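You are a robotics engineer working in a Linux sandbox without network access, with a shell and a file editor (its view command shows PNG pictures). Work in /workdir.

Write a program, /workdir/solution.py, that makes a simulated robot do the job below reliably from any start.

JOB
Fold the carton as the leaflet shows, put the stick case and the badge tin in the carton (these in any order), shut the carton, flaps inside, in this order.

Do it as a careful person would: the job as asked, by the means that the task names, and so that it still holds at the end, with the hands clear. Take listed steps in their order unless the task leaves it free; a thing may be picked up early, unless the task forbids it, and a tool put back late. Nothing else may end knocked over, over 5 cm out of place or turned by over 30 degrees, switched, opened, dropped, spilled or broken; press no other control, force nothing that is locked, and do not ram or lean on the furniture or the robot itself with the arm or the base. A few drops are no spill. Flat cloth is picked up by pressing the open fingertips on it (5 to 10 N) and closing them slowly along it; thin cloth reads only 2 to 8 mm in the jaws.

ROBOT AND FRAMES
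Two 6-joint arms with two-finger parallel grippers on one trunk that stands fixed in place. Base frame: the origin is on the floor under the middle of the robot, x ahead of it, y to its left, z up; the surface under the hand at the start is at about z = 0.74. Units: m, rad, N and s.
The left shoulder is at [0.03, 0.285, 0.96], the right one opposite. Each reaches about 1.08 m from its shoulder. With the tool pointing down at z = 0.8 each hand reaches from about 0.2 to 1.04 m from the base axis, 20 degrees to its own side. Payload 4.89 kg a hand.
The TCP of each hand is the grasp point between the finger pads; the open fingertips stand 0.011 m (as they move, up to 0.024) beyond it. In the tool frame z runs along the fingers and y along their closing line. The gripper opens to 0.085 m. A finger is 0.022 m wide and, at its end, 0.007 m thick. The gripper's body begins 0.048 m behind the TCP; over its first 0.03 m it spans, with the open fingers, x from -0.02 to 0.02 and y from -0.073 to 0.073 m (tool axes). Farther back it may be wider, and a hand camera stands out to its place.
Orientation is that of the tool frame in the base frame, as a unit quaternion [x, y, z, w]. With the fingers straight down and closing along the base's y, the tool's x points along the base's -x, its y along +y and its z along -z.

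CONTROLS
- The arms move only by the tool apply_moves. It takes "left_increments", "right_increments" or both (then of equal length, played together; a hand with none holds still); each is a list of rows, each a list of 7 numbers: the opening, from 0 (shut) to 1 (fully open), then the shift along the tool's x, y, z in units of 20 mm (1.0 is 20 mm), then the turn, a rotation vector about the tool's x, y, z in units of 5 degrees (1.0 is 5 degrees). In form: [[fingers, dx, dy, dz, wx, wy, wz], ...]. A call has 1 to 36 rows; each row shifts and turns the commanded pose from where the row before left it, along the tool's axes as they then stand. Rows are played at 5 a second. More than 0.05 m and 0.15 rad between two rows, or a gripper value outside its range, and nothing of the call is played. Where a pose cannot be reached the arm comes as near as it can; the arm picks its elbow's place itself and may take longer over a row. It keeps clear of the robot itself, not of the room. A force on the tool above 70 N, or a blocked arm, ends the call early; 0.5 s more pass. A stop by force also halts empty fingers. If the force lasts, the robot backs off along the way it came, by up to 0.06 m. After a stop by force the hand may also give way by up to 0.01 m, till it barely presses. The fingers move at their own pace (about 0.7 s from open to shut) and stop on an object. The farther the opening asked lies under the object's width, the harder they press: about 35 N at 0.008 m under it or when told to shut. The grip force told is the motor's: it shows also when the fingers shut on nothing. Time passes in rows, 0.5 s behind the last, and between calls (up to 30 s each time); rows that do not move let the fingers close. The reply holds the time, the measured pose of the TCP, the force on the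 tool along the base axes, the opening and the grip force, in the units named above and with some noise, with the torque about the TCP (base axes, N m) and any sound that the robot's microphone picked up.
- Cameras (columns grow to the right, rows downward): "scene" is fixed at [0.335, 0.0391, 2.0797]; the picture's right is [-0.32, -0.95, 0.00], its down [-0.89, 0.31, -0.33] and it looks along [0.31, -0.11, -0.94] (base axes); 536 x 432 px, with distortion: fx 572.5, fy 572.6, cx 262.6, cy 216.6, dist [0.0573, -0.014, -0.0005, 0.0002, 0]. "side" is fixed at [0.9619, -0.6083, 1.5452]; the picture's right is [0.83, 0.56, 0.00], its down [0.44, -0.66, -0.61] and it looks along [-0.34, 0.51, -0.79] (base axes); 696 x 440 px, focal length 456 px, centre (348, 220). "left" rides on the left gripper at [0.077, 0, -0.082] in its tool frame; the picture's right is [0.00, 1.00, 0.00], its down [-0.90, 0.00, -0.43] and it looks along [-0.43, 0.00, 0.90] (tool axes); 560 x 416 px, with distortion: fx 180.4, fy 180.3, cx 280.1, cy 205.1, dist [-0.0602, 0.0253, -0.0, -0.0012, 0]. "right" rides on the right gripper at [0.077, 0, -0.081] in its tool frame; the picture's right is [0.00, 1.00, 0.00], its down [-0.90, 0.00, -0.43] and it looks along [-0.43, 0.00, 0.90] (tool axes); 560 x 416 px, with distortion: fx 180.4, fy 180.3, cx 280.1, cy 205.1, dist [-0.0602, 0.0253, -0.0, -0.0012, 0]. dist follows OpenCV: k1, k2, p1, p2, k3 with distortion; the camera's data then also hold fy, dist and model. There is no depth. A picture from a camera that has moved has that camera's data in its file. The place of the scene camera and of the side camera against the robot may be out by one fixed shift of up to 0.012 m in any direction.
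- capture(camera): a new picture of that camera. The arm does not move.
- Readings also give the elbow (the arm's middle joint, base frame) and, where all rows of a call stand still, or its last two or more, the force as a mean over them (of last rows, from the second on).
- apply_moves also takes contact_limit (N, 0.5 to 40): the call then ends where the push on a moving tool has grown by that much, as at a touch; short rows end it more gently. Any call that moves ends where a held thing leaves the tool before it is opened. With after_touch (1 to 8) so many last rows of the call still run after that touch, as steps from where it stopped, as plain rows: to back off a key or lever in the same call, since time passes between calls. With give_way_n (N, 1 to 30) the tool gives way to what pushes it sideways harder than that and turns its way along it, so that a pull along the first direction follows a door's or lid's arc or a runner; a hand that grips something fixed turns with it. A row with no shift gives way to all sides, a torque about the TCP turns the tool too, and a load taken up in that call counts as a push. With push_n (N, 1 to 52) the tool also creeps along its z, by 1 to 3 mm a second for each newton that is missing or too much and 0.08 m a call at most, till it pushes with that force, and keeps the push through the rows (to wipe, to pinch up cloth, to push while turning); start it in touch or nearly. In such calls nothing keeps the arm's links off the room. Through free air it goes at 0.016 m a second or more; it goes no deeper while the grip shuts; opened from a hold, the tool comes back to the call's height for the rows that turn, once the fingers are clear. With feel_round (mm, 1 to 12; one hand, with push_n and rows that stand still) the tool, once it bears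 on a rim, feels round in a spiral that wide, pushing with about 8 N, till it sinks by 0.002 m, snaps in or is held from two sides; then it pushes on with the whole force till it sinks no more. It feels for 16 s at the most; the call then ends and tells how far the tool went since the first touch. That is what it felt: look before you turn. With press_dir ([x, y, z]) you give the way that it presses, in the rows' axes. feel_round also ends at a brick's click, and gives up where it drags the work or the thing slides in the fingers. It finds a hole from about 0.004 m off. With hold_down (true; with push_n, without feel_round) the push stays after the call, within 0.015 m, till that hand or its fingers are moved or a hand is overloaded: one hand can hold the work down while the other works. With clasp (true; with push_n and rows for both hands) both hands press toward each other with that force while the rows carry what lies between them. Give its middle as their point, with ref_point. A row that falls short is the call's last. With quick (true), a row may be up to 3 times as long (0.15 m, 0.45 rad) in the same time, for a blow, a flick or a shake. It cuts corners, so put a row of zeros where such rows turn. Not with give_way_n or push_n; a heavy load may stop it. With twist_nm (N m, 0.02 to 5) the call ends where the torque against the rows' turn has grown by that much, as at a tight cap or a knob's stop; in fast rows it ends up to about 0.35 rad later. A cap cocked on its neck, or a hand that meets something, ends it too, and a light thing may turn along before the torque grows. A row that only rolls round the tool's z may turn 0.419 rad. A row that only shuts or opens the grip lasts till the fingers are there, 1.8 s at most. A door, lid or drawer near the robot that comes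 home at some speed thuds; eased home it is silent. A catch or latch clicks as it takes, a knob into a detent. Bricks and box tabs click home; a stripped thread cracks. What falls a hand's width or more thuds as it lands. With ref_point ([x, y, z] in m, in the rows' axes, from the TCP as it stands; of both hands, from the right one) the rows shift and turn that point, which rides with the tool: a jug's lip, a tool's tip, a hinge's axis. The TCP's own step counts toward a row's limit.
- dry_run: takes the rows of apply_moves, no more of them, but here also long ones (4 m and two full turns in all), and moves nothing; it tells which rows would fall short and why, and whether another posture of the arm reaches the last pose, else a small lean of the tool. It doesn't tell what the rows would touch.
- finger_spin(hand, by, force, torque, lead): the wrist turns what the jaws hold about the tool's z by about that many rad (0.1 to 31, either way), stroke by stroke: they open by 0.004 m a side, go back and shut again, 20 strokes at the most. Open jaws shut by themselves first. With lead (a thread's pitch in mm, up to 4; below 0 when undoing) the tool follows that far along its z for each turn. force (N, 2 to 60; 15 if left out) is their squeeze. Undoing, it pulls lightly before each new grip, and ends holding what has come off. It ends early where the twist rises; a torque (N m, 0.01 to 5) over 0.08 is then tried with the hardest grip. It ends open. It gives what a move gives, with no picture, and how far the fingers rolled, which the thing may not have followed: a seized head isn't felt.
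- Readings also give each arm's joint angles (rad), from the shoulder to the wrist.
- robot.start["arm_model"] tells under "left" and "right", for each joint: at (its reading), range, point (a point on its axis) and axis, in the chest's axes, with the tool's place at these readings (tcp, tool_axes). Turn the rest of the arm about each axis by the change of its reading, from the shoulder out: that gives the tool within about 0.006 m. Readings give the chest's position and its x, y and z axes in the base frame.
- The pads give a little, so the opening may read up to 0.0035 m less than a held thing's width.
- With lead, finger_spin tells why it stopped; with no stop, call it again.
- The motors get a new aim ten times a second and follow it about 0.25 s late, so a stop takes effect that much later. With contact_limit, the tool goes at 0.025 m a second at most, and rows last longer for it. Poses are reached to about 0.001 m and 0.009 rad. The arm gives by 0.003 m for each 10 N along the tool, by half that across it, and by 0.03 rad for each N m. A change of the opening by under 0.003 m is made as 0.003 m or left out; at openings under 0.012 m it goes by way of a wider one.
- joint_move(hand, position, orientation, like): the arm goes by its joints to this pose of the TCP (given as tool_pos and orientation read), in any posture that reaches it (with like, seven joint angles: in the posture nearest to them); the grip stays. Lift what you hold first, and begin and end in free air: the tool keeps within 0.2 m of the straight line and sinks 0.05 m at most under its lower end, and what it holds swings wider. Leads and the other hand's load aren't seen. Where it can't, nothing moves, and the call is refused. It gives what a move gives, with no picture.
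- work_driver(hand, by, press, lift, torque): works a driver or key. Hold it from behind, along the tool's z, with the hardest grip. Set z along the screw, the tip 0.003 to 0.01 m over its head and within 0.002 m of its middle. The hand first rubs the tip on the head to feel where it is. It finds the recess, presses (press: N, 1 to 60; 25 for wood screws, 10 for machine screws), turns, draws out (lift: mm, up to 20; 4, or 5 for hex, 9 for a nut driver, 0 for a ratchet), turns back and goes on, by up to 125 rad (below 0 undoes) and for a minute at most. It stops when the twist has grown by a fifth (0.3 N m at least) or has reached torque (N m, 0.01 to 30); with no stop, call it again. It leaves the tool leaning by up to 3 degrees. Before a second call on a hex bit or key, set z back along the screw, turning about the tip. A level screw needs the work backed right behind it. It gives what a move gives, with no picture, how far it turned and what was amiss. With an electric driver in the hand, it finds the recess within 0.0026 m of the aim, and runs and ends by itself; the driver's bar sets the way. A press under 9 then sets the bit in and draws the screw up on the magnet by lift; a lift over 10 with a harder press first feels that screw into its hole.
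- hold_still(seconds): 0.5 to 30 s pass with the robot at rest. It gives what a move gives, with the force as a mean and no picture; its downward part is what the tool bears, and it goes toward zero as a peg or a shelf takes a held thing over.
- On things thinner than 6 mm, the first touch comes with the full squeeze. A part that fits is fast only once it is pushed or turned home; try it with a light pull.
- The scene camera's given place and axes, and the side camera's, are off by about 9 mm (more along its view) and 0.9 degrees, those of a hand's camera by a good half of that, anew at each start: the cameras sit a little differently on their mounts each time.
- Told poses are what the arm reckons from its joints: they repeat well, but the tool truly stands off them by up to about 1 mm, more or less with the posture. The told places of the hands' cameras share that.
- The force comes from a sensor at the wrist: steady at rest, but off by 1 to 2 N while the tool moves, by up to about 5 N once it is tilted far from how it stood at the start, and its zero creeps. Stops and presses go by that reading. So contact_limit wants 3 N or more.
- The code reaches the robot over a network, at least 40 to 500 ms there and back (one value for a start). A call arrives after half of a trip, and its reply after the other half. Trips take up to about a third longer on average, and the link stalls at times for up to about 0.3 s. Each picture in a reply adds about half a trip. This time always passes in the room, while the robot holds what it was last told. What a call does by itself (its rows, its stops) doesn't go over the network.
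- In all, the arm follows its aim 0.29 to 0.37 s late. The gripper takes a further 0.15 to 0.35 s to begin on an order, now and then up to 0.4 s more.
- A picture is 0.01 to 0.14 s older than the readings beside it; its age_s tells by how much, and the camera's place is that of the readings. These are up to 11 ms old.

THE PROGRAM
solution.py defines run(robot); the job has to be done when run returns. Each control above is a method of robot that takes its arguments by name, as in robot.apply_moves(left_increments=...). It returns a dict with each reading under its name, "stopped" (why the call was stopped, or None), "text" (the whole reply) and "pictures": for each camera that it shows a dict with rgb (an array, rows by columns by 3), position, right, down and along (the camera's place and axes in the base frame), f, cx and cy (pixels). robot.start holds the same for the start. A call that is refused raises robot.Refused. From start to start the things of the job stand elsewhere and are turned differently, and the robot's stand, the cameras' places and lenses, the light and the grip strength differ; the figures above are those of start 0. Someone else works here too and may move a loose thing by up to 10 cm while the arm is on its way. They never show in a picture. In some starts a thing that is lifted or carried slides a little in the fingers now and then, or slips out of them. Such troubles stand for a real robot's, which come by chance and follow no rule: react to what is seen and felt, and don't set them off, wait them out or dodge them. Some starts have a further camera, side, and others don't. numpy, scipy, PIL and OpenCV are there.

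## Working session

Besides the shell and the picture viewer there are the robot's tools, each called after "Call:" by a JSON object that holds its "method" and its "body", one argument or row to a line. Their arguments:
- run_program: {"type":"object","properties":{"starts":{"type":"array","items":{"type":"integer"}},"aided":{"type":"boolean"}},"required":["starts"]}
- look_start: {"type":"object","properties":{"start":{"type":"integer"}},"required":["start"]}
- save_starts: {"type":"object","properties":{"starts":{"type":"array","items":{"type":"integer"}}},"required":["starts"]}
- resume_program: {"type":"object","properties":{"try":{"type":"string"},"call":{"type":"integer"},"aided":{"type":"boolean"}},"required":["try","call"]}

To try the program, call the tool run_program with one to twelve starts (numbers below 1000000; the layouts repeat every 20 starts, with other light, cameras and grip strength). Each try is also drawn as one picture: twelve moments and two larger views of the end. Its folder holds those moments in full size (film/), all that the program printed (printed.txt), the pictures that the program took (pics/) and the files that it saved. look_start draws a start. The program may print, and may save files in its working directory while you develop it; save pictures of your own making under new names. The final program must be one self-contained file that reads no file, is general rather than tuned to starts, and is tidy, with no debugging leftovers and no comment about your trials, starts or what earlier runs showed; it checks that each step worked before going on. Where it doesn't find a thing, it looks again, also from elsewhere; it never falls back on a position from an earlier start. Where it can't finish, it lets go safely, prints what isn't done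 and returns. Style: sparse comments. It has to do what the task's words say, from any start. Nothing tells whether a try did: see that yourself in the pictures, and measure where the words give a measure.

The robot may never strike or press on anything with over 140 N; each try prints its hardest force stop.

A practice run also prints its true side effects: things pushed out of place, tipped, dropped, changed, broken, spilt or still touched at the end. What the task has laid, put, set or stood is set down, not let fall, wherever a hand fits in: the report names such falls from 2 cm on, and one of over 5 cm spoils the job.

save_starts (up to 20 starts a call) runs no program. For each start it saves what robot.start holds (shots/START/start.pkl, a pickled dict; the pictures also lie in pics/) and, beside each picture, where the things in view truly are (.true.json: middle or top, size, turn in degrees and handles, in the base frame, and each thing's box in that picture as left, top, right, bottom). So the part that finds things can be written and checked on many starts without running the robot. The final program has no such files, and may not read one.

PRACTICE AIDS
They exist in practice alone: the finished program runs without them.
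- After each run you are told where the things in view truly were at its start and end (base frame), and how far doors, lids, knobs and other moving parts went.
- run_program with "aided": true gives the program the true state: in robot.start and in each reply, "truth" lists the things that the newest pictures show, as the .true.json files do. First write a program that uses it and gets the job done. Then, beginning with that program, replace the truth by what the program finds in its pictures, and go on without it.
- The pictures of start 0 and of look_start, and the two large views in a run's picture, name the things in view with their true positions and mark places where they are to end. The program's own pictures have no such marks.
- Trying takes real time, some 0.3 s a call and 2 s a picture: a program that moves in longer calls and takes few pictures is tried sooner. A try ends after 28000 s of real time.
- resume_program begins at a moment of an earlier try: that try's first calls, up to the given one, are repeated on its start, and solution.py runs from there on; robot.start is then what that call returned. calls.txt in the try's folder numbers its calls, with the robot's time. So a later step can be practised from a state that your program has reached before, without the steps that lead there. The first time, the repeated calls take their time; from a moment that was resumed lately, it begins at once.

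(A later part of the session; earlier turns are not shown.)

```bash
cd /workdir && cat dev/job.py
```

```text
SIDES = (-1, 1)
TRAY = ["front", "top", "inner"] + [(name, s) for name in ("side", "front ear") for s in SIDES]


def grasp(camera):
    """The hand's turn for carrying; the lean lengthens its reach."""
    return aim(camera, 12 * unit(camera))


class Job(Folder):
    def __init__(self, robot):
        super().__init__(robot)
        self.case, self.tin = Item("stick case", 88, 40, -24), Item("badge tin", 51, 51, 38)
        self.items = [self.case, self.tin]
        self.angles, self.locked = {}, False
        self.cameras = {name: Camera() for name in self.rig.hands}
        for name, camera in self.cameras.items():
            View(robot.start["pictures"][name], camera)

    # Looking

    def snap(self, *hands):
        self.rig.hold(0.5)
        names = [hand.name for hand in hands] or self.cameras
        return [View(self.rig.robot.capture(camera=name)["pictures"][name], self.cameras[name]) for name in names]

    def overviews(self):
        """Pictures of the whole table, from one place after another."""
        for x, y, z in ((540, 230, 300), (470, 160, 300), (660, 380, 260), (640, 150, 300)):
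            self.play(*(Path(hand, BASE).above(TABLE + 200).to((x, hand.side * y, TABLE + z), aim((-1, 0)), 85)
                        for hand in self.rig.hands.values()))
            yield self.snap()

    def survey(self):
        for views in self.overviews():
            self.edge = table_edge(views)
            self.frame = search(views, [Frame((680, 0, TABLE), 0, m) for m in (1, -1)], Shape({}), 240, 70)
            self.frame, _, quality = fit(views, self.frame, {})
            judge(self, 'survey q %.2f edge %s' % (quality, self.edge))  #D
            if quality > 0.4 and self.edge:
                break
        else:
            raise Failed("the blank is not to be seen")
        self.choose_hands()
        for item in self.items:
            self.seek(item, views)

    def seek(self, item, views=None):
        area = (self.edge + 240, 0), (240, 620)
        if not (views and item.find(views, *area) or any(item.find(views, *area) for views in self.overviews())):
            raise Failed("the %s is not to be seen" % item.name)
        judge_item(self, item, 'seek')  #D

    def watch(self, hand):
        """The way to where a hand sees its half of the carton."""
        v, z = -140, 130
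        if hand is self.lid_hand:
            v, z = 290 if self.locked else 240, 200 if self.angles.get("back") else 130
        path = Path(hand, Frame((self.edge + 160, *self.frame.origin[1:]), 0, self.frame.mirror))
        return path.above(z - 30).to((-20, v, z), aim((-1, 0)), 85)

    def view(self, *hands):
        hands = hands or (self.front_hand, self.lid_hand)
        self.play(*map(self.watch, hands))
        return self.snap(*hands)

    def locate(self, views):
        """Bring the carton's frame and angles up to date, if it shows in these pictures."""
        loose = [name for name, angle in self.angles.items() if angle and not (self.locked and name in TRAY)]
        best = fit(views, self.frame, self.angles, loose)
        if best[2] < 0.6:
            again = fit(views, search(views, [self.frame], Shape(self.angles), 140, 40), self.angles, loose)
            best = max(best, again, key=lambda result: result[2])
        if best[2] > 0.4:
            self.frame, self.angles, _ = best
        judge(self, 'look q %.2f' % best[2])  #D
        return best[2] > 0.4

    def look(self, *guesses):
        """Find the carton and the items with both hands' cameras, and measure the creases that the guesses name."""
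        self.angles.update(*guesses[:1])
        for views in itertools.chain([self.view()], self.overviews()):
            for _ in range(2 if guesses else 1):
                guess = likeliest(views, self.frame, self.angles, guesses or [{}])
                self.angles.update(guess)
                for name in guess:
                    self.angles.update(likeliest(views, self.frame, self.angles, [{name: a} for a in range(-21, 136, 3)]))
                found = self.locate(views)
            if found:
                for item in self.items:
                    item.find(views, item.at, (120, 120), 0.6)
                return
        raise Failed("the carton is not to be seen")

    # Carrying

    def hand_for(self, item):
        return self.lid_hand if (item.at[1] - self.frame.origin[1]) * self.frame.mirror > 100 else self.front_hand

    def in_tray(self, item):
        return self.locked and np.abs(self.frame.local(item.at)[:2]).max() < 75

    def holds(self, hand, item):
        return abs(hand.width - item.width) < 5

    def pick(self, item):
        """Look at the item from close above and take it; gives the hand, or None."""
        hand = self.hand_for(item)
        path = Path(hand, BASE)
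        camera = np.array([-1.0, 0]) if item.round else -np.sign(cos(item.yaw)) * np.array([cos(item.yaw), sin(item.yaw)])
        for _ in range(4):
            expected = item.at
            path.above(TABLE + 100).to((*item.at[:2], path.point()[2]), grasp(camera), 85)
            self.play(path.height(TABLE + 90))
            seen = item.find(self.snap(hand), item.at, (140, 140), 0.42)
            judge_item(self, item, 'close')  #D
            if not seen:
                item.mistaken.append(item.at)
                self.seek(item)
                return None
            if not item.round:
                along = np.array([cos(item.yaw), sin(item.yaw)])
                camera = along * np.sign(along @ camera)
            if np.linalg.norm(item.at - expected) < 25:
                break
        room, depth = (14, 9) if self.in_tray(item) else (26, 8.5)
        self.play(path.to((*item.at[:2], TABLE + 65), grasp(camera), item.width + room, speed=100))
        if not self.play(path.height(TABLE + depth), contact_limit=8):
            self.play(path.grip(0))
            print('    grip w %.1f %.0f N' % (hand.width, self.rig.reply[hand.name + '_gripper_force']))  #D
            if self.holds(hand, item):
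                item.mistaken.clear()
                return hand
        self.release(hand, item)
        return None

    def release(self, hand, item):
        self.play(self.path(hand).grip(item.width + 14).above(90, speed=100))

    def carry(self, hand, item, places, R):
        """Carry the item along these places and lower it at the last; False if it is lost or meets something high."""
        path = self.path(hand).height(places[0][2], speed=60)
        for place in places:
            path.to(place, R, speed=120)
        if self.play(path.wait(0.4), carrying=True) not in (None, "short") or not self.holds(hand, item):
            return False
        self.play(path.height(-2), carrying=True, contact_limit=4)
        return self.holds(hand, item) and path.point()[2] < 16

    def move(self, item, route, camera=(-1, 0)):
        """Take the item along a route in the carton's frame and set it down at its end; gives the hand."""
        for _ in range(6):
            hand = self.pick(item)
            if not hand:
                continue
            path = self.path(hand)
            places = route(*path.point()[:2])
            R = min((grasp(camera), grasp(np.negative(camera))), key=lambda R: R[0, 0] - R[:, 0] @ path.R[:, 0])
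            done = self.carry(hand, item, places, R)
            if not done and self.holds(hand, item):
                self.carry(hand, item, [(*self.path(hand).point()[:2], 70), (*path.point()[:2], 70)], path.R)
            item.at, item.yaw = np.array([*hand.at[:2], TABLE + 12]), np.degrees(np.arctan2(hand.axes[1, 0], hand.axes[0, 0]))
            self.release(hand, item)
            if done:
                return hand
            print('    carry failed', hand.width)  #D
            self.look()
        raise Failed("the %s cannot be carried" % item.name)

    # Making room

    def goal(self):
        """Where the blank is best folded: square to the table's edge, and in reach of both hands."""
        mirror, x = self.frame.mirror, self.edge + 158
        least = max(270 - np.sqrt(max(875 ** 2 - (x + 123) ** 2, 200 ** 2)), -110)
        return Frame((x, max(least, min(self.frame.origin[1] * mirror, -20)) * mirror, TABLE), 0, mirror)

    def in_the_way(self, at, radius):
        goal = self.goal()
        shift = goal.origin - self.frame.origin
        passing = [self.frame.moved(*shift[:2] * k, -self.frame.yaw * k).local(at) for k in np.linspace(0, 1, 6)]
        blank = any(panel.covers(place[:2], radius + 10) for panel in PANELS.values() for place in passing)
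        u, v, _ = goal.local(at)
        return blank or (abs(u) < 175 + radius and -220 - radius < v < 345 + radius)

    def clear(self):
        """Put the items aside that lie where the blank or the fingers will go."""
        for item, other in (self.items, self.items[::-1]):
            if self.in_the_way(item.at, item.radius) and not item.staged:
                side = self.outward(self.hand_for(item)) * self.frame.mirror
                places = [np.array([self.edge + x, side * y, TABLE + 12]) for y in range(380, 540, 30) for x in (170, 260, 90)]
                free = [p for p in places if not self.in_the_way(p, item.radius + 20) and np.linalg.norm(p - other.at) > 140]
                place = (*self.frame.local((free or places[-1:])[0])[:2], 66 if self.angles else 28)
                self.move(item, lambda u, v: [place], -self.frame.axes[0, :2])
                self.look()

    def drag(self, goal):
        """Slide the carton toward `goal` with the fingertips of both hands on it; they slip a little."""
        def handy(hand, v):
            point = self.frame.world((0, v, 0))
            return 40 < point[0] - self.edge < 330 and hand.stretch(point) < 865

        flat = {self.front_hand: [0] if self.angles else range(-160, -39, 10),
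                self.lid_hand: range(215 if self.locked else 285, 124, -10)}
        spots = {hand: next((v for v in places if handy(hand, v)), places[-1]) for hand, places in flat.items()}
        self.play(*(self.path(hand).to((0, v, 70), aim((-1, 0)), 36).to((0, v, 8)).to((0, v, -2.5), speed=20) for hand, v in spots.items()))
        paths = [self.path(hand) for hand in spots]
        start, shift, yaw = self.frame, 1.1 * (goal.origin - self.frame.origin), 1.2 * (goal.yaw - self.frame.yaw)
        n = int(max(np.linalg.norm(shift) / 8, abs(yaw) / 1.8)) + 2
        for k in np.arange(1, n + 1) / n:
            for path in paths:
                path.frame = start.moved(*shift[:2] * k, yaw * k)
                path.to()
        self.play(*(path.wait(0.4).height(60) for path in paths))
        self.frame = goal

    def arrange(self, slack):
        """Clear the room round the carton and slide it to its place, unless it is near enough."""
        for _ in range(7):
            self.clear()
            goal = self.goal()
            u, v, _ = np.abs(goal.local(self.frame.origin))
            if max(u / 6, v / 12, abs(self.frame.yaw) / 2.5) < slack:
                return
            self.drag(goal)
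            self.look()
        raise Failed("the blank does not slide")

    def prepare(self):
        self.survey()
        self.look()
        self.arrange(1)
        # Seeing the blank with the wrists turned three ways tells how the cameras sit.
        for _ in range(3):
            views = []
            for toward in (1, 0, -1):
                R = aim((abs(toward) - 1, toward))
                self.play(*(self.path(hand).to((0, 50 + self.outward(hand) * 160, 110), R, 85) for hand in self.rig.hands.values()))
                views += self.snap()
            self.frame, _, quality = fit(views, self.frame, {}, reaches=(10, 5, 3, 3), calibrate=True)
            judge(self, 'calibrated q %.2f' % quality)  #D
            print('[cal]', {n: c.error.round(2).tolist() for n, c in self.cameras.items()})  #D
            if quality > 0.7:
                return
            for camera in self.cameras.values():
                camera.error = np.zeros(6)
            self.look()
            self.arrange(1)

    # Folding

    def secure(self, hand, *place, **how):
        """Pin the carton with one hand, and see with the other that it is where it was thought to be."""
        for _ in range(4):
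            self.arrange(2.2)
            before = self.frame
            if self.pin(hand, *place, **how) and self.locate(self.view(self.other(hand))):
                if np.linalg.norm(self.frame.origin - before.origin) < 8:
                    return
            self.unpin(hand)
            self.look()
        raise Failed("the carton cannot be held down")

    def attempt(self, work, *arguments):
        try:
            work(*arguments)
        except Blocked:
            self.let_go()

    def let_go(self):
        for hand in self.rig.hands.values():
            path = Path(hand, BASE).grip(max(hand.gap, hand.width + 14 if hand.width < 70 else 85, 30))
            self.play(path.by((0, 0, 25), speed=50).above(TABLE + 130, speed=80), carrying=True)

    def crease(self, names, expected, least, work):
        """Work at these creases till the pictures show that they keep their angles."""
        for _ in range(4):
            todo = [name for name in names if self.angles.get(name, 0) < least]
            if not todo:
                return
            self.attempt(work, todo)
            self.look({name: expected for name in todo})
            print('   ', {name: round(self.angles[name]) for name in todo})  #D
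        if any(self.angles[name] < least for name in names):
            raise Failed("a panel does not stay up: %s" % (todo[0],))

    def fold_sides(self):
        def work(names):
            s = names[0][1]
            self.secure(self.front_hand, -s * 12, -52, 40, camera=-1, brace=s * 3)
            self.fold(self.lid_hand, self.angles.get(names[0], 0), (s * 81.5, 30), (s, 0), 48.3, (-1, 0), 36, (0, 1), 153, 10)
            self.unpin(self.front_hand)
            self.angles.update({("front ear", s): -10, ("back ear", s): -10})

        for s in SIDES:
            self.crease([("side", s)], 86, 68, work)

    def fold_ears(self):
        def back(names):
            self.secure(self.front_hand, -12, -52, 40, camera=-1)
            for _, s in names:
                self.sweep_ear(self.lid_hand, s, 1)
            self.unpin(self.front_hand)

        def front(names):
            self.secure(self.lid_hand, 0, 30, 28)
            for _, s in names:
                self.sweep_ear(self.front_hand, s, -1)
            self.unpin(self.lid_hand)

        for name, work in (("back ear", back), ("front ear", front)):
            self.crease([(name, s) for s in SIDES], 80, 55, work)

    def fold_front(self):
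        def stand(_):
            self.secure(self.lid_hand, 0, 30, 28)
            self.raise_front(self.angles.get("front", 0))
            self.unpin(self.lid_hand)

        def roll():
            self.secure(self.lid_hand, 0, 30, 28)
            self.rig.heard.clear()
            pinched = self.roll_front(self.angles.get("top", 0) + self.angles.get("inner", 0) > 40)
            self.unpin(self.lid_hand)
            if pinched:
                self.press_tabs()
            else:
                self.let_go()

        self.crease(["front"], 50, 30, stand)
        for _ in range(4):
            self.attempt(roll)
            self.locked = "click" in self.rig.heard
            if self.locked:
                self.angles.update({name: 90 for name in TRAY})
            self.look({"front": 90} if self.locked else {"front": 52, "top": 55, "inner": 50})
            print('   ', {name: round(self.angles[name]) for name in TRAY[:3]})  #D
            if self.angles["front"] > 78:
                self.locked = True
                self.angles.update({name: 90 for name in TRAY})
                return
            self.locked = False
        raise Failed("the tabs do not go into their slots")

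    def fold_lid(self):
        def flap(_):
            self.secure(self.front_hand, 0, 142, 25)
            self.fold(self.lid_hand, self.angles.get("flap", 0), (0, 267.6), (0, 1), 39.5, (0, 1), 50, (1, 0), 103, 2)
            self.unpin(self.front_hand)

        def wing(names):
            s = names[0][1]
            self.secure(self.front_hand, -s * 25, 142, 25)
            self.fold(self.lid_hand, self.angles.get(names[0], 0), (s * 77, 212), (s, 0), 39.4, (-1, 0), 36, (0, 1), 165, 6)
            self.unpin(self.front_hand)

        # The flap is only half creased: its spring against the front wall keeps the lid shut.
        self.crease(["flap"], 54, 35, flap)
        for s in SIDES:
            self.crease([("wing", s)], 93, 83, wing)

    def fold_back(self):
        def work(_):
            self.secure(self.front_hand, 25, 0, 22, force=35)
            self.raise_back()
            self.unpin(self.front_hand)
            self.seat_wall()

        # What lies beyond the lid is fetched while the lid is flat, so that it need not be carried high.
        for item in self.items:
            if self.hand_for(item) is self.lid_hand:
                near = -15 if not any(other.staged for other in self.items) else 85
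                self.move(item, lambda u, v: [(152, max(v, near), 28), (152, near, 28)])
                item.staged = True
                self.look()
        self.crease(["back"], 40, 22, work)

    # Filling and shutting

    def berthed(self, item):
        u, v, _ = self.frame.local(item.at)
        return abs(u - item.berth) < 11 and abs(v) < 16 and (item.round or abs(cos(item.yaw - self.frame.yaw)) < 0.25)

    def load(self, item):
        def route(u, v):
            near = min(190 / np.hypot(u, v), 1)
            return [(u * near, v * near, 28 if near < 1 else 66), (u * near, v * near, 66), (item.berth, 0, 66)]

        for _ in range(4):
            hand = self.move(item, route, (-1, 0) if item.round else (0, -1))
            self.play(self.path(hand).grip(85))
            views = self.snap(hand)
            self.look()
            seen = item.find(views, item.at, (100, 100), 0.42)
            judge_item(self, item, 'loaded')  #D
            if seen and self.berthed(item):
                return
        raise Failed("the %s does not lie in the carton" % item.name)

    def shut(self):
        self.angles.update({("back ear", s): 88 for s in SIDES})
        states = [(50, 45, 54), (40, 0, 54), (90, 93, 88)]
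        for work in [self.crease_lid] + [self.tuck] * 4:
            self.attempt(work)
            self.look(*({"back": back, "lid": lid, "flap": flap} for back, lid, flap in states))
            print('   ', {name: round(self.angles[name]) for name in ('back', 'lid', 'flap')})  #D
            if self.angles["back"] + self.angles["lid"] > 170:
                return
        raise Failed("the lid does not stay down")


def run(robot):
    robot = Spy(robot)  #D
    job = Job(robot)
    steps = [("finding the blank and making room for it", job.prepare),
             ("folding the sides up", job.fold_sides),
             ("folding the ears in", job.fold_ears),
             ("rolling the front wall over the ears", job.fold_front),
             ("creasing the lid's flap and wings", job.fold_lid),
             ("folding the back wall up", job.fold_back),
             ("putting the stick case in", lambda: job.load(job.case)),
             ("putting the badge tin in", lambda: job.load(job.tin)),
             ("shutting the carton", job.shut)]
    try:
        while steps:
            print('==', steps[0][0])  #D
            steps[0][1]()
            steps.pop(0)
    except (Failed, Blocked, robot.Refused) as trouble:
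        print("Stopped: %s. Not done: %s." % (trouble, "; ".join(name for name, _ in steps)))
        job.let_go()
```

```bash
cd /workdir && cat dev/motion.py
```

```text
import itertools
import re
import sys  #D
from collections import namedtuple

import cv2
import numpy as np
from scipy.optimize import least_squares
from scipy.spatial.transform import Rotation

UP = np.array([0.0, 0.0, 1.0])


class Failed(Exception):
    """A step cannot be done."""


class Blocked(Exception):
    """A hand has met something that it did not expect."""


def unit(v):
    v = np.asarray(v, float)
    return v / np.linalg.norm(v)


def turn(axis, degrees):
    return Rotation.from_rotvec(unit(axis) * np.radians(degrees)).as_matrix()


def sin(degrees):
    return np.sin(np.radians(degrees))


def cos(degrees):
    return np.cos(np.radians(degrees))


def aim(camera, lean=(0, 0)):
    """Fingers down, the camera toward `camera`, the hand's body leaning by the vector `lean` (degrees)."""
    x = unit([camera[0], camera[1], 0])
    R = np.column_stack([x, np.cross(-UP, x), -UP])
    angle = np.hypot(*lean)
    return turn([-lean[1], lean[0], 0], angle) @ R if angle else R


def tip_reach(gap):
    """How far the fingertips stand beyond the TCP at this gap (mm)."""
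    return np.sqrt(55.0 ** 2 - (gap / 2 - 6.5) ** 2) - 30.7


def corners(gap):
    """The fingertips' corners in the tool frame, from the middle between the tips (mm)."""
    return np.array([[x, s * (gap / 2 + y), 0] for x in (-11, 11) for s in (-1, 1) for y in (0, 7)])


def corner(R, gap, toward):
    """The place on the fingertips' ends that lies farthest along `toward`."""
    c = corners(gap)
    reach = c @ R.T @ unit(toward)
    return c[reach > reach.max() - 0.05].mean(0)


def angle_between(R, Q):
    return np.degrees(Rotation.from_matrix(R.T @ Q).magnitude())


def strides(a, b):
    """How many rows it takes from one pose to another."""
    return int(max(np.linalg.norm(b[0] - a[0]) / 48, angle_between(a[1], b[1]) / 8.3)) + 1


def between(a, b, share):
    w = Rotation.from_matrix(a[1].T @ b[1]).as_rotvec()
    return a[0] + (b[0] - a[0]) * share, a[1] @ Rotation.from_rotvec(w * share).as_matrix(), a[2] + (b[2] - a[2]) * share


class Frame:
    """A frame on the table in mm: u away from the robot, v toward the lid; mirrored if the lid is at the right."""

    def __init__(self, origin, yaw, mirror=1):
        self.origin, self.yaw, self.mirror = np.array(origin, float), yaw, mirror
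        self.axes = turn(UP, yaw) @ np.diag([1.0, mirror, 1.0])

    def moved(self, x, y, yaw=0):
        return Frame(self.origin + (x, y, 0), self.yaw + yaw, self.mirror)

    def world(self, points):
        return self.origin + np.asarray(points, float) @ self.axes.T

    def local(self, points):
        return (np.asarray(points, float) - self.origin) @ self.axes

    def world_turn(self, R):
        return self.axes @ R @ np.diag([1.0, self.mirror, 1.0])

    def local_turn(self, R):
        return self.axes.T @ R @ np.diag([1.0, self.mirror, 1.0])


BASE = Frame((0, 0, 0), 0)


class Hand:
    """One hand's commanded and measured state (mm, base frame)."""

    def __init__(self, name, reply):
        self.name, self.side = name, 1 if name == "left" else -1
        self.read(reply)
        self.p, self.R, self.gap = self.at, self.axes, min(self.width, 85.0)

    def read(self, reply):
        self.at = np.array(reply[self.name + "_tool_pos"], float) * 1000
        self.axes = Rotation.from_quat(reply[self.name + "_orientation"]).as_matrix()
        self.force = np.array(reply[self.name + "_ft_force"], float)
        self.width = reply[self.name + "_grip_width"] * 1000

    def stretch(self, point):
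        """How far out from the shoulder a point lies; fingers that point down reach 880."""
        return np.hypot(point[0] - 30, point[1] - 285 * self.side)


class Path:
    """Rows of commanded poses for one hand, given by where a place on its fingertips goes in a frame."""

    def __init__(self, hand, frame):
        self.hand, self.frame = hand, frame
        self.restart()

    def restart(self):
        self.rows = []
        self.p, self.R, self.gap = self.frame.local(self.hand.p), self.frame.local_turn(self.hand.R), self.hand.gap

    def point(self, ref=(0, 0, 0)):
        return self.p + self.R @ (np.array(ref, float) + (0, 0, tip_reach(self.gap)))

    def to(self, point=None, R=None, gap=None, ref=(0, 0, 0), speed=150, spin=35, rows=1):
        if R is not None and R[:, 0] @ self.R[:, 0] < -0.6 and self.R[0, 0] > -0.99:
            self.to(R=aim((-1, 0)))  # the wrist cannot turn the other way round
        start, R0, gap0 = self.point(ref), self.R, self.gap
        point = start if point is None else np.array(point, float)
        R = R0 if R is None else R
        gap = gap0 if gap is None else gap
        w = Rotation.from_matrix(R0.T @ R).as_rotvec()
        n = int(np.ceil(max(rows, np.linalg.norm(point - start) / speed * 5, np.degrees(np.linalg.norm(w)) / spin * 5)))
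        for k in np.arange(1, n + 1) / n:
            self.R = R0 @ Rotation.from_rotvec(w * k).as_matrix()
            self.gap = gap0 + (gap - gap0) * k
            self.p = start + (point - start) * k - self.R @ (np.array(ref, float) + (0, 0, tip_reach(self.gap)))
            self.rows.append((self.frame.world(self.p), self.frame.world_turn(self.R), self.gap))
        return self

    def by(self, shift, **how):
        return self.to(self.point() + shift, **how)

    def height(self, z, **how):
        return self.by((0, 0, z - self.point()[2]), **how)

    def above(self, z, **how):
        return self.height(max(self.point()[2], z), **how)

    def grip(self, gap):
        """Open or shut the fingers while the hand stands still."""
        self.gap = gap
        return self.wait(1.2)

    def wait(self, seconds):
        return self.to(rows=round(seconds * 5))


class Rig:
    def __init__(self, robot):
        self.robot = robot
        self.hands = {name: Hand(name, robot.start) for name in ("left", "right")}
        self.heard = set()

    def read(self, reply):
        self.reply = reply
        self.heard.update(re.findall(r"\w+", reply.get("heard") or ""))
        for hand in self.hands.values():
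            hand.read(reply)

    def hold(self, seconds):
        self.read(self.robot.hold_still(seconds=seconds))

    @staticmethod
    def increments(hand, rows):
        p, R, out = hand.p, hand.R, []
        for q, Q, gap in rows:
            w = np.degrees(Rotation.from_matrix(R.T @ Q).as_rotvec())
            out.append([float(v) for v in (np.clip(gap / 85, 0, 1), *(R.T @ (q - p) / 20), *(w / 5))])
            p, R = q, Q
        return out

    def play(self, *paths, carrying=False, **options):
        """Run the paths together; they are empty afterwards and go on from where the hands are."""
        paths = [getattr(path, "path", path) for path in paths]
        stopped = self.send(paths, carrying, options)
        for path in paths:
            path.restart()
        return stopped

    def send(self, paths, carrying, options):
        n = max(len(path.rows) for path in paths)
        todo = {path.hand: path.rows + path.rows[-1:] * (n - len(path.rows)) for path in paths if path.rows}
        while n:
            steps = max(strides((hand.p, hand.R), rows[0]) for hand, rows in todo.items())
            for hand, rows in todo.items():
                rows[:1] = [between((hand.p, hand.R, rows[0][2]), rows[0], (k + 1) / steps) for k in range(steps)]
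            n += steps - 1
            self.read(self.robot.apply_moves(**{h.name + "_increments": self.increments(h, r[:36]) for h, r in todo.items()}, **options))
            stopped = self.reply["stopped"]
            row = re.search(r"row (\d+)", stopped or "row 36")
            row = min(int(row.group(1)) if row else 1, n)
            for hand in self.hands.values():
                if stopped:
                    todo.setdefault(hand, [(hand.p, hand.R, hand.gap)] * n)
                    hand.p, hand.R, hand.gap = hand.at, hand.axes, todo[hand][row - 1][2]
                elif hand in todo:
                    hand.p, hand.R, hand.gap = todo[hand][row - 1]
            # A stop also comes when fingers that only pressed on the card leave it.
            if stopped and (carrying or "held thing" not in stopped):
                if not options: print("STOP", stopped[:70])  #D
                if not carrying and not options:
                    raise Blocked(stopped)
                return stopped
            row -= bool(stopped)
            n -= row
            todo = {hand: rows[row:] for hand, rows in todo.items()}
        for hand in todo:
            if np.linalg.norm(hand.at - hand.p) > 2.2 + 0.7 * np.linalg.norm(hand.force):
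                print("SHORT", hand.name, "at", hand.p.round(), hand.at - hand.p, hand.force, sys._getframe(2).f_code.co_name)  #D
                hand.p, hand.R = hand.at, hand.axes
                return "short"
        return None
```

```bash
cd /workdir && cat dev/vision.py
```

```text
TABLE = 740.0
CARD = 3.0


class Panel:
    """A panel of the blank: its outline and hinge as they lie flat (mm, carton frame)."""

    def __init__(self, parent, hinge, out, outline):
        self.parent, self.outline = parent, np.array(outline, float)
        self.hinge, self.out = np.array([*hinge, CARD / 2]), np.array([*out, 0.0])
        self.winding = np.sign(cv2.contourArea(self.outline.astype(np.float32), True))
        pieces = [(a, b, int(np.linalg.norm(b - a) / 3)) for a, b in self.edges()]
        self.rim = np.array([a + (b - a) * (k + 0.5) / n for a, b, n in pieces for k in range(n)])
        self.onward = np.array([unit(b - a) for a, b, n in pieces for _ in range(n)])

    def covers(self, point, margin=0.0):
        return cv2.pointPolygonTest(self.outline.astype(np.float32), tuple(point), True) > -margin

    def edges(self):
        return zip(self.outline, np.roll(self.outline, -1, 0))


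def cut_blank():
    def across(parent, hinge, half):
        return Panel(parent, (0, hinge), (0, np.sign(hinge)), half + [(-u, v) for u, v in half[::-1]])

    panels = {
        "base": across(None, 0, [(81.5, -76.5), (81.5, 76.5)]),
        "front": across("base", -76.5, [(81.5, -76.5), (81.5, -124.6)]),
        "top": across("front", -124.6, [(78.7, -124.6), (78.7, -131.4)]),
        "inner": across("top", -131.4, [(78.7, -131.4), (75.7, -177.9), (60, -177.9), (58, -180.7), (29, -180.7), (27, -177.9)]),
        "back": across("base", 76.5, [(81.5, 76.5), (81.5, 124.6)]),
        "lid": across("back", 124.6, [(77, 124.6), (77, 267.6)]),
        "flap": across("lid", 267.6, [(72.5, 267.6), (59.8, 307.1)]),
    }
    for s in (-1, 1):
        for name, parent, hinge, out, outline in (
            ("side", "base", (81.5, 0), (1, 0), [(81.5, -73.2), (129.8, -73.2), (129.8, 73.1), (81.5, 73.1)]),
            ("front ear", ("side", s), (105, -73.2), (0, -1), [(83.5, -73.2), (83.5, -132.8), (119, -132.8), (128, -113.5), (128, -73.2)]),
            ("back ear", ("side", s), (105, 73.1), (0, 1), [(83.5, 73.1), (83.5, 129.8), (118.5, 129.8), (128, 111), (128, 73.1)]),
            ("wing", "lid", (77, 196), (1, 0), [(77, 131.6), (88, 134.5), (104.5, 153.3), (116.4, 176), (116.4, 245.4), (77, 261.3)]),
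        ):
            panels[name, s] = Panel(parent, np.multiply(hinge, (s, 1)), np.multiply(out, (s, 1)), np.multiply(outline, (s, 1)))
    for name, panel in panels.items():
        joined = [other for key, other in panels.items() if key == panel.parent or other.parent == name]
        panel.cuts = [(a, b) for a, b in panel.edges() if not any(other.covers((a + b) / 2, 0.2) for other in joined)]
    return panels


PANELS = cut_blank()


class Shape:
    """The carton with its creases at given angles; it tells where places of the flat blank are then."""

    def __init__(self, angles):
        self.poses = {None: (np.eye(3), np.zeros(3))}
        for name, panel in PANELS.items():
            R, t = self.poses[panel.parent]
            Q = turn(np.cross(panel.out, UP), angles[name]) if angles.get(name) else np.eye(3)
            self.poses[name] = R @ Q, t + R @ (panel.hinge - Q @ panel.hinge)

    def place(self, name, flat, z):
        R, t = self.poses[name]
        return np.column_stack([flat, np.broadcast_to(z, len(flat))]) @ R.T + t

    def face(self, name, eye):
        """The height, in the flat blank, of the face that is turned to `eye`."""
        R, t = self.poses[name]
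        return CARD * ((eye - t) @ R[:, 2] > CARD / 2)

    def rims(self, eye=None, step=0):
        return np.vstack([self.place(name, panel.rim + step * panel.onward, CARD / 2 if eye is None else self.face(name, eye))
                          for name, panel in PANELS.items()])

    def lies_flat(self, name):
        return self.poses[name][0][2, 2] > 0.9999


def sample(image, pixels):
    flat = pixels.reshape(1, -1, 2).astype(np.float32)
    parts = [cv2.remap(image, flat[:, k:k + 30000], None, cv2.INTER_LINEAR)[0] for k in range(0, flat.shape[1], 30000)]
    return np.concatenate(parts).reshape(pixels.shape[:-1] + image.shape[2:])


def hues(rgb):
    logs = np.log(rgb + 4)
    return logs[..., 1] - logs[..., 0], logs[..., 2] - logs[..., 1]


class Camera:
    """What is learnt about a hand's camera: how it sits on its mount, and the table's colour in it."""

    def __init__(self):
        self.error, self.table = np.zeros(6), None


class View:
    """An undistorted picture whose colours are judged against the table's."""

    def __init__(self, picture, camera):
        self.camera = camera
        self.focal, self.centre = np.array([picture["f"], picture.get("fy", picture["f"])]), np.array([picture["cx"], picture["cy"]])
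        self.position = np.array(picture["position"], float) * 1000
        self.axes = np.array([picture["right"], picture["down"], picture["along"]], float)
        K = np.vstack([np.column_stack([np.diag(self.focal), self.centre]), UP])
        rgb = cv2.undistort(np.asarray(picture["rgb"], np.float32), K, np.array(picture.get("dist", [0.0] * 5)))
        self.rgb = rgb = cv2.GaussianBlur(rgb, (0, 0), 0.6)
        green, blue = hues(rgb)
        if camera.table is None:
            bright = rgb.sum(2) > 0.4 * np.percentile(rgb.sum(2), 85)
            camera.table = np.median(rgb[bright & (green < np.percentile(green[bright], 20) + 0.1)], 0)
        self.green, self.blue = green - hues(camera.table)[0], blue - hues(camera.table)[1]
        self.light = rgb.sum(2) / camera.table.sum()
        self.tint = rgb[..., 1] / camera.table[1] - rgb[..., 0] / camera.table[0]
        self.teal = ((self.green > 0.55) & (self.light > 0.12)).astype(np.float32)
        self.table = ((self.green < 0.2) & (self.light > 0.15)).astype(np.float32)

    def ahead(self, points, error=None):
        error = self.camera.error if error is None else error
        return ((points - self.position) @ self.axes.T - error[:3]) @ Rotation.from_rotvec(np.radians(error[3:])).as_matrix()

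    def pixels(self, ahead):
        return ahead[..., :2] / np.maximum(ahead[..., 2:], 1e-3) * self.focal + self.centre

    def project(self, points, error=None):
        return self.pixels(self.ahead(points, error))

    def fill(self, image, ahead, value):
        near = 10.0
        if ahead[:, 2].min() < near:
            kept = []
            for a, b in zip(ahead, np.roll(ahead, -1, 0)):
                if a[2] >= near:
                    kept.append(a)
                if (a[2] >= near) != (b[2] >= near):
                    kept.append(a + (b - a) * (near - a[2]) / (b[2] - a[2]))
            ahead = np.array(kept)
        if len(ahead):
            cv2.fillPoly(image, [np.round(self.pixels(ahead) * 16).astype(np.int32)], value, shift=4)

    def draw(self, frame, shape):
        """Where the carton's teal faces would show; its cut edges are brown."""
        image = np.zeros(self.teal.shape, np.float32)
        eye = frame.local(self.position)
        origin, *ends = self.ahead(frame.world(np.vstack([np.zeros(3), np.eye(3)])))
        axes = np.array(ends) - origin

        def distance(name):
            return np.inf if shape.lies_flat(name) else np.linalg.norm(shape.place(name, PANELS[name].outline, 0).mean(0) - eye)

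        for name in sorted(PANELS, key=distance, reverse=True):
            self.fill(image, origin + shape.place(name, PANELS[name].outline, shape.face(name, eye)) @ axes, 1)
            if not shape.lies_flat(name):
                R, t = shape.poses[name]
                from_panel = ((eye - t) @ R)[:2]
                for a, b in PANELS[name].cuts:
                    normal = np.array([b[1] - a[1], a[0] - b[0]]) * PANELS[name].winding
                    if normal @ (from_panel - a) > 0:
                        self.fill(image, origin + shape.place(name, [a, b, b, a], [0, 0, CARD, CARD]) @ axes, 0)
        return image

    def outline(self, frame, shape, reach):
        """The places on the carton's rims that stand against the table, and where the picture has them."""
        eye = frame.local(self.position)
        places = shape.rims(eye)
        at = self.project(frame.world(places))
        along = self.project(frame.world(shape.rims(eye, 1))) - at
        along /= np.linalg.norm(along, axis=1, keepdims=True) + 1e-9
        normal = along[:, ::-1] * (1, -1)
        drawn = self.draw(frame, shape)
        normal *= np.sign(sample(drawn, at - 2 * normal) - sample(drawn, at + 2 * normal))[:, None]
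        sides = sample(drawn, at[:, None] + np.array([-4, -2, 2, 4, 6])[:, None] * normal[:, None]) > 0.5
        inside = np.all((at > 8) & (at < np.array(drawn.shape[::-1]) - 8), 1)
        seen = sample(self.teal + self.table, at - 3 * normal) + sample(self.teal + self.table, at + 3 * normal) > 1.8
        seen &= inside & np.all(sides == (1, 1, 0, 0, 0), 1)
        steps = np.arange(-reach - 3, reach + 3.1, 0.5)
        line = at[:, None] + steps[:, None] * normal[:, None]
        tint = sum(sample(self.tint, line + k * along[:, None]) for k in (-1, 0, 1)) / 3
        drop = tint[:, 4:-8] - tint[:, 8:-4]
        sound = (sample(self.teal, line)[:, :-12] > 0.9) & (sample(self.table, line)[:, 12:] > 0.9)
        best = np.argmax(drop * sound * np.exp(-(steps[6:-6] / reach) ** 2), 1).clip(1, drop.shape[1] - 2)
        rows = np.arange(len(at))
        before, peak, after = (drop[rows, best + k] for k in (-1, 0, 1))
        offset = steps[6:-6][best] + 0.25 * np.clip((after - before) / (2 * peak - before - after + 1e-9), -1, 1)
        found = seen & sound[rows, best] & (peak > 0.02)
        return Edges(found, places[found], normal[found], (at + offset[:, None] * normal)[found], seen.sum())


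Edges = namedtuple("Edges", "found places normal pixels expected")


def fit(views, frame, angles, loose=(), reaches=(10, 5, 3), calibrate=False):
    """Move the frame and turn the loose creases till the rims lie on the pictures' edges.

    Gives the frame, the angles and the share of the rims that match.
    """
    cameras = list({id(view.camera): view.camera for view in views}.values()) * calibrate
    given, turned, n = angles, np.zeros(len(loose)), 3 + len(loose)
    for reach in reaches:
        shape = Shape(angles)
        edges = [view.outline(frame, shape, reach) for view in views]
        count = sum(len(edge.places) for edge in edges)
        if count < 25:
            return frame, given, 0.0
        rims = shape.rims()
        swings = np.array([Shape({**angles, name: angles[name] + 1}).rims() - rims for name in loose]).reshape(-1, *rims.shape)

        def misses(x):
            moved, swung = frame.moved(*x[:3]), np.tensordot(x[3:n] - turned, swings, 1)
            errors = dict(zip(cameras, x[n:].reshape(-1, 6)))
            parts = [np.sum((view.project(moved.world(e.places + swung[e.found]), errors.get(view.camera)) - e.pixels) * e.normal, 1)
                     for view, e in zip(views, edges)]
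            return np.concatenate(parts + [e * (0.1, 0.1, 0.1, 0.5, 0.5, 0.5) for e in errors.values()] + [x[:3] * 0.02, x[3:n] * 0.15])

        def loss(squares):
            """Far misses of the edges count little; the priors at the end count in full."""
            soft = (np.arange(len(squares)) < count) / (reach / 5) ** 2
            slope = 1 / (1 + soft * squares)
            return np.array([np.where(soft, -np.log(slope) * (reach / 5) ** 2, squares), slope, -soft * slope ** 2])

        result = least_squares(misses, np.concatenate([np.zeros(3), turned] + [c.error for c in cameras]), loss=loss, ftol=1e-4)
        frame, turned = frame.moved(*result.x[:3]), result.x[3:n]
        angles = {**given, **{name: given[name] + by for name, by in zip(loose, turned)}}
        for camera, error in zip(cameras, result.x[n:].reshape(-1, 6)):
            camera.error = error
    return frame, angles, np.sum(np.abs(result.fun[:count]) < 1.5) / sum(edge.expected for edge in edges)


def search(views, frames, shape, span, turns):
    """The frame, among these and those round them, in which the carton covers the most teal and the least table."""
    grid = np.mgrid[-156:157:13, -208:335:13].reshape(2, -1).T.astype(float)
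    card = np.vstack([shape.place(name, grid[[panel.covers(p) for p in grid]].reshape(-1, 2), CARD) for name, panel in PANELS.items()])
    ground = np.column_stack([grid, np.zeros(len(grid))])
    gap = np.linalg.norm(ground[:, None, :2] - card[None, :, :2], axis=2).min(1)
    ring = ground[(gap > 10) & (gap < 30)]
    places, weights = np.vstack([card, ring]), np.r_[np.ones(len(card)), -np.ones(len(ring))]
    images = [view.teal - view.table for view in views]

    def best(frame, span, step, turns):
        shifts = np.mgrid[-span:span + 1:step, -span:span + 1:step, 0:1].reshape(3, -1).T
        results = []
        for yaw in turns:
            points = frame.moved(0, 0, yaw).world(places) + shifts[:, None]
            score = sum(sample(image, view.project(points)) for view, image in zip(views, images)) @ weights
            results.append((score.max(), frame.moved(*shifts[score.argmax(), :2], yaw)))
        return max(results, key=lambda result: result[0])

    rough = [best(frame, span, 20, range(-turns, turns + 1, 10))[1] for frame in frames]
    return max((best(frame, 20, 4, range(-8, 9, 2)) for frame in rough), key=lambda result: result[0])[1]


def likeliest(views, frame, angles, guesses):
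    """The guess at some creases' angles that fits the pictures best; the nearest, unless they tell otherwise."""
    shapes = [Shape({**angles, **guess}) for guess in guesses]
    costs = np.array([0.5 * sum(abs(a - angles.get(name, 0)) for name, a in guess.items()) for guess in guesses])
    for view in views:
        against = (0.7 - np.clip(view.green / 0.9, 0, 1)) * (view.light > 0.12)
        costs += [np.sum(view.draw(frame, shape) * against) for shape in shapes]
    return guesses[np.argmin(costs)]


def table_edge(views):
    """How far ahead of the robot the table begins."""
    x, y = np.arange(250.0, 800, 2), np.arange(-400.0, 401, 10)
    ground = np.stack([*np.meshgrid(x, y), np.full((len(y), len(x)), TABLE)], -1)
    starts = []
    for view in views:
        pixels = view.project(ground)
        top = sample((view.table + view.teal) * (view.light > 0.35), pixels) > 0.5
        shown = sample(np.ones_like(view.light), pixels) > 0.99
        run = cv2.erode(top.astype(np.uint8), np.ones((1, 15), np.uint8), anchor=(0, 0))
        starts += [x[k] for row, k in enumerate(run.argmax(1)) if run[row, k] and k > 3 and shown[row, k - 3]]
    return np.median(starts) if len(starts) > 10 else None


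class Item:
    def __init__(self, name, length, width, berth):
        self.name, self.length, self.width, self.berth = name, length, width, berth
        self.round = length == width
        self.radius = width / 2 if self.round else np.hypot(length, width) / 2
        self.at, self.yaw, self.mistaken, self.staged = None, 0.0, [], False

    def colour(self, view):
        """How much each pixel looks like the pink tin or the orange case."""
        card = cv2.morphologyEx(view.teal.astype(np.uint8), cv2.MORPH_CLOSE, np.ones((5, 5), np.uint8))
        cv2.drawContours(card, cv2.findContours(card, cv2.RETR_EXTERNAL, cv2.CHAIN_APPROX_SIMPLE)[0], -1, 1, -1)
        on_card = card * (view.green < 0.55) * (view.light > 0.08)
        if self.round:
            return np.clip(view.blue / 0.2 - 0.5, 0, 1) * np.maximum((view.green < 0.45) * (view.light > 0.5), on_card)
        around = cv2.medianBlur(np.clip(view.light * 80, 0, 255).astype(np.uint8), 61) / 80
        glare = np.clip(view.light / (around + 0.05) - 1, 0, 0.3) * (view.blue < 0.05)
        return np.maximum(np.clip(-view.blue / 0.25 + glare / 0.2 - 0.4, 0, 1) * (view.green < 0.3) * (view.light > 0.2), on_card)

    def match(self, view, centre, span, step, yaws):
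        """The best score, place and turn of the item's outline within `span` of `centre`."""
        size = step * np.ceil((self.radius + 16) / step)
        a, b = np.mgrid[-size:size + 0.1:step, -size:size + 0.1:step]
        x, y = np.mgrid[-span[0] - size:span[0] + size + 0.1:step, -span[1] - size:span[1] + size + 0.1:step]
        places = centre + np.stack([x, y, 0 * x], -1)
        pixels = view.project(places)
        colour = sample(self.colour(view).astype(np.float32), pixels)
        for place in self.mistaken:
            colour[np.linalg.norm(places - place, axis=2) < self.radius] = 0
        bare = sample(view.table + view.teal, pixels) * (1 - colour)
        results = []
        for yaw in [0] if self.round else yaws:
            along, across = np.abs(a * cos(yaw) + b * sin(yaw)), np.abs(b * cos(yaw) - a * sin(yaw))
            outside = np.hypot(a, b) - self.radius if self.round else np.maximum(along - self.length / 2, across - self.width / 2)
            body = np.clip(0.5 - outside / 6, 0, 1)
            ring = np.clip(0.5 + outside / 6, 0, 1) * (outside < 14)
            score = sum(cv2.matchTemplate(image, (mask / mask.sum()).astype(np.float32), cv2.TM_CCORR) for image, mask in ((colour, body), (bare, ring))) - 1
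            k = np.unravel_index(score.argmax(), score.shape)
            results.append((score[k], places[k] + (size, size, 0), yaw))
        return max(results, key=lambda result: result[0])

    def find(self, views, centre, span, least=0.5):
        """Look for the item round `centre`; its place changes only if it is seen."""
        results = []
        for view in views:
            _, at, yaw = self.match(view, np.array([*centre[:2], TABLE + 12]), span, 4, range(0, 180, 10))
            results.append(self.match(view, at, (8, 8), 1, yaw + np.arange(-8, 8.1, 1)))
        self.score, at, yaw = max(results, key=lambda result: result[0])
        if self.score > least:
            self.at, self.yaw = at, yaw
        return self.score > least
```

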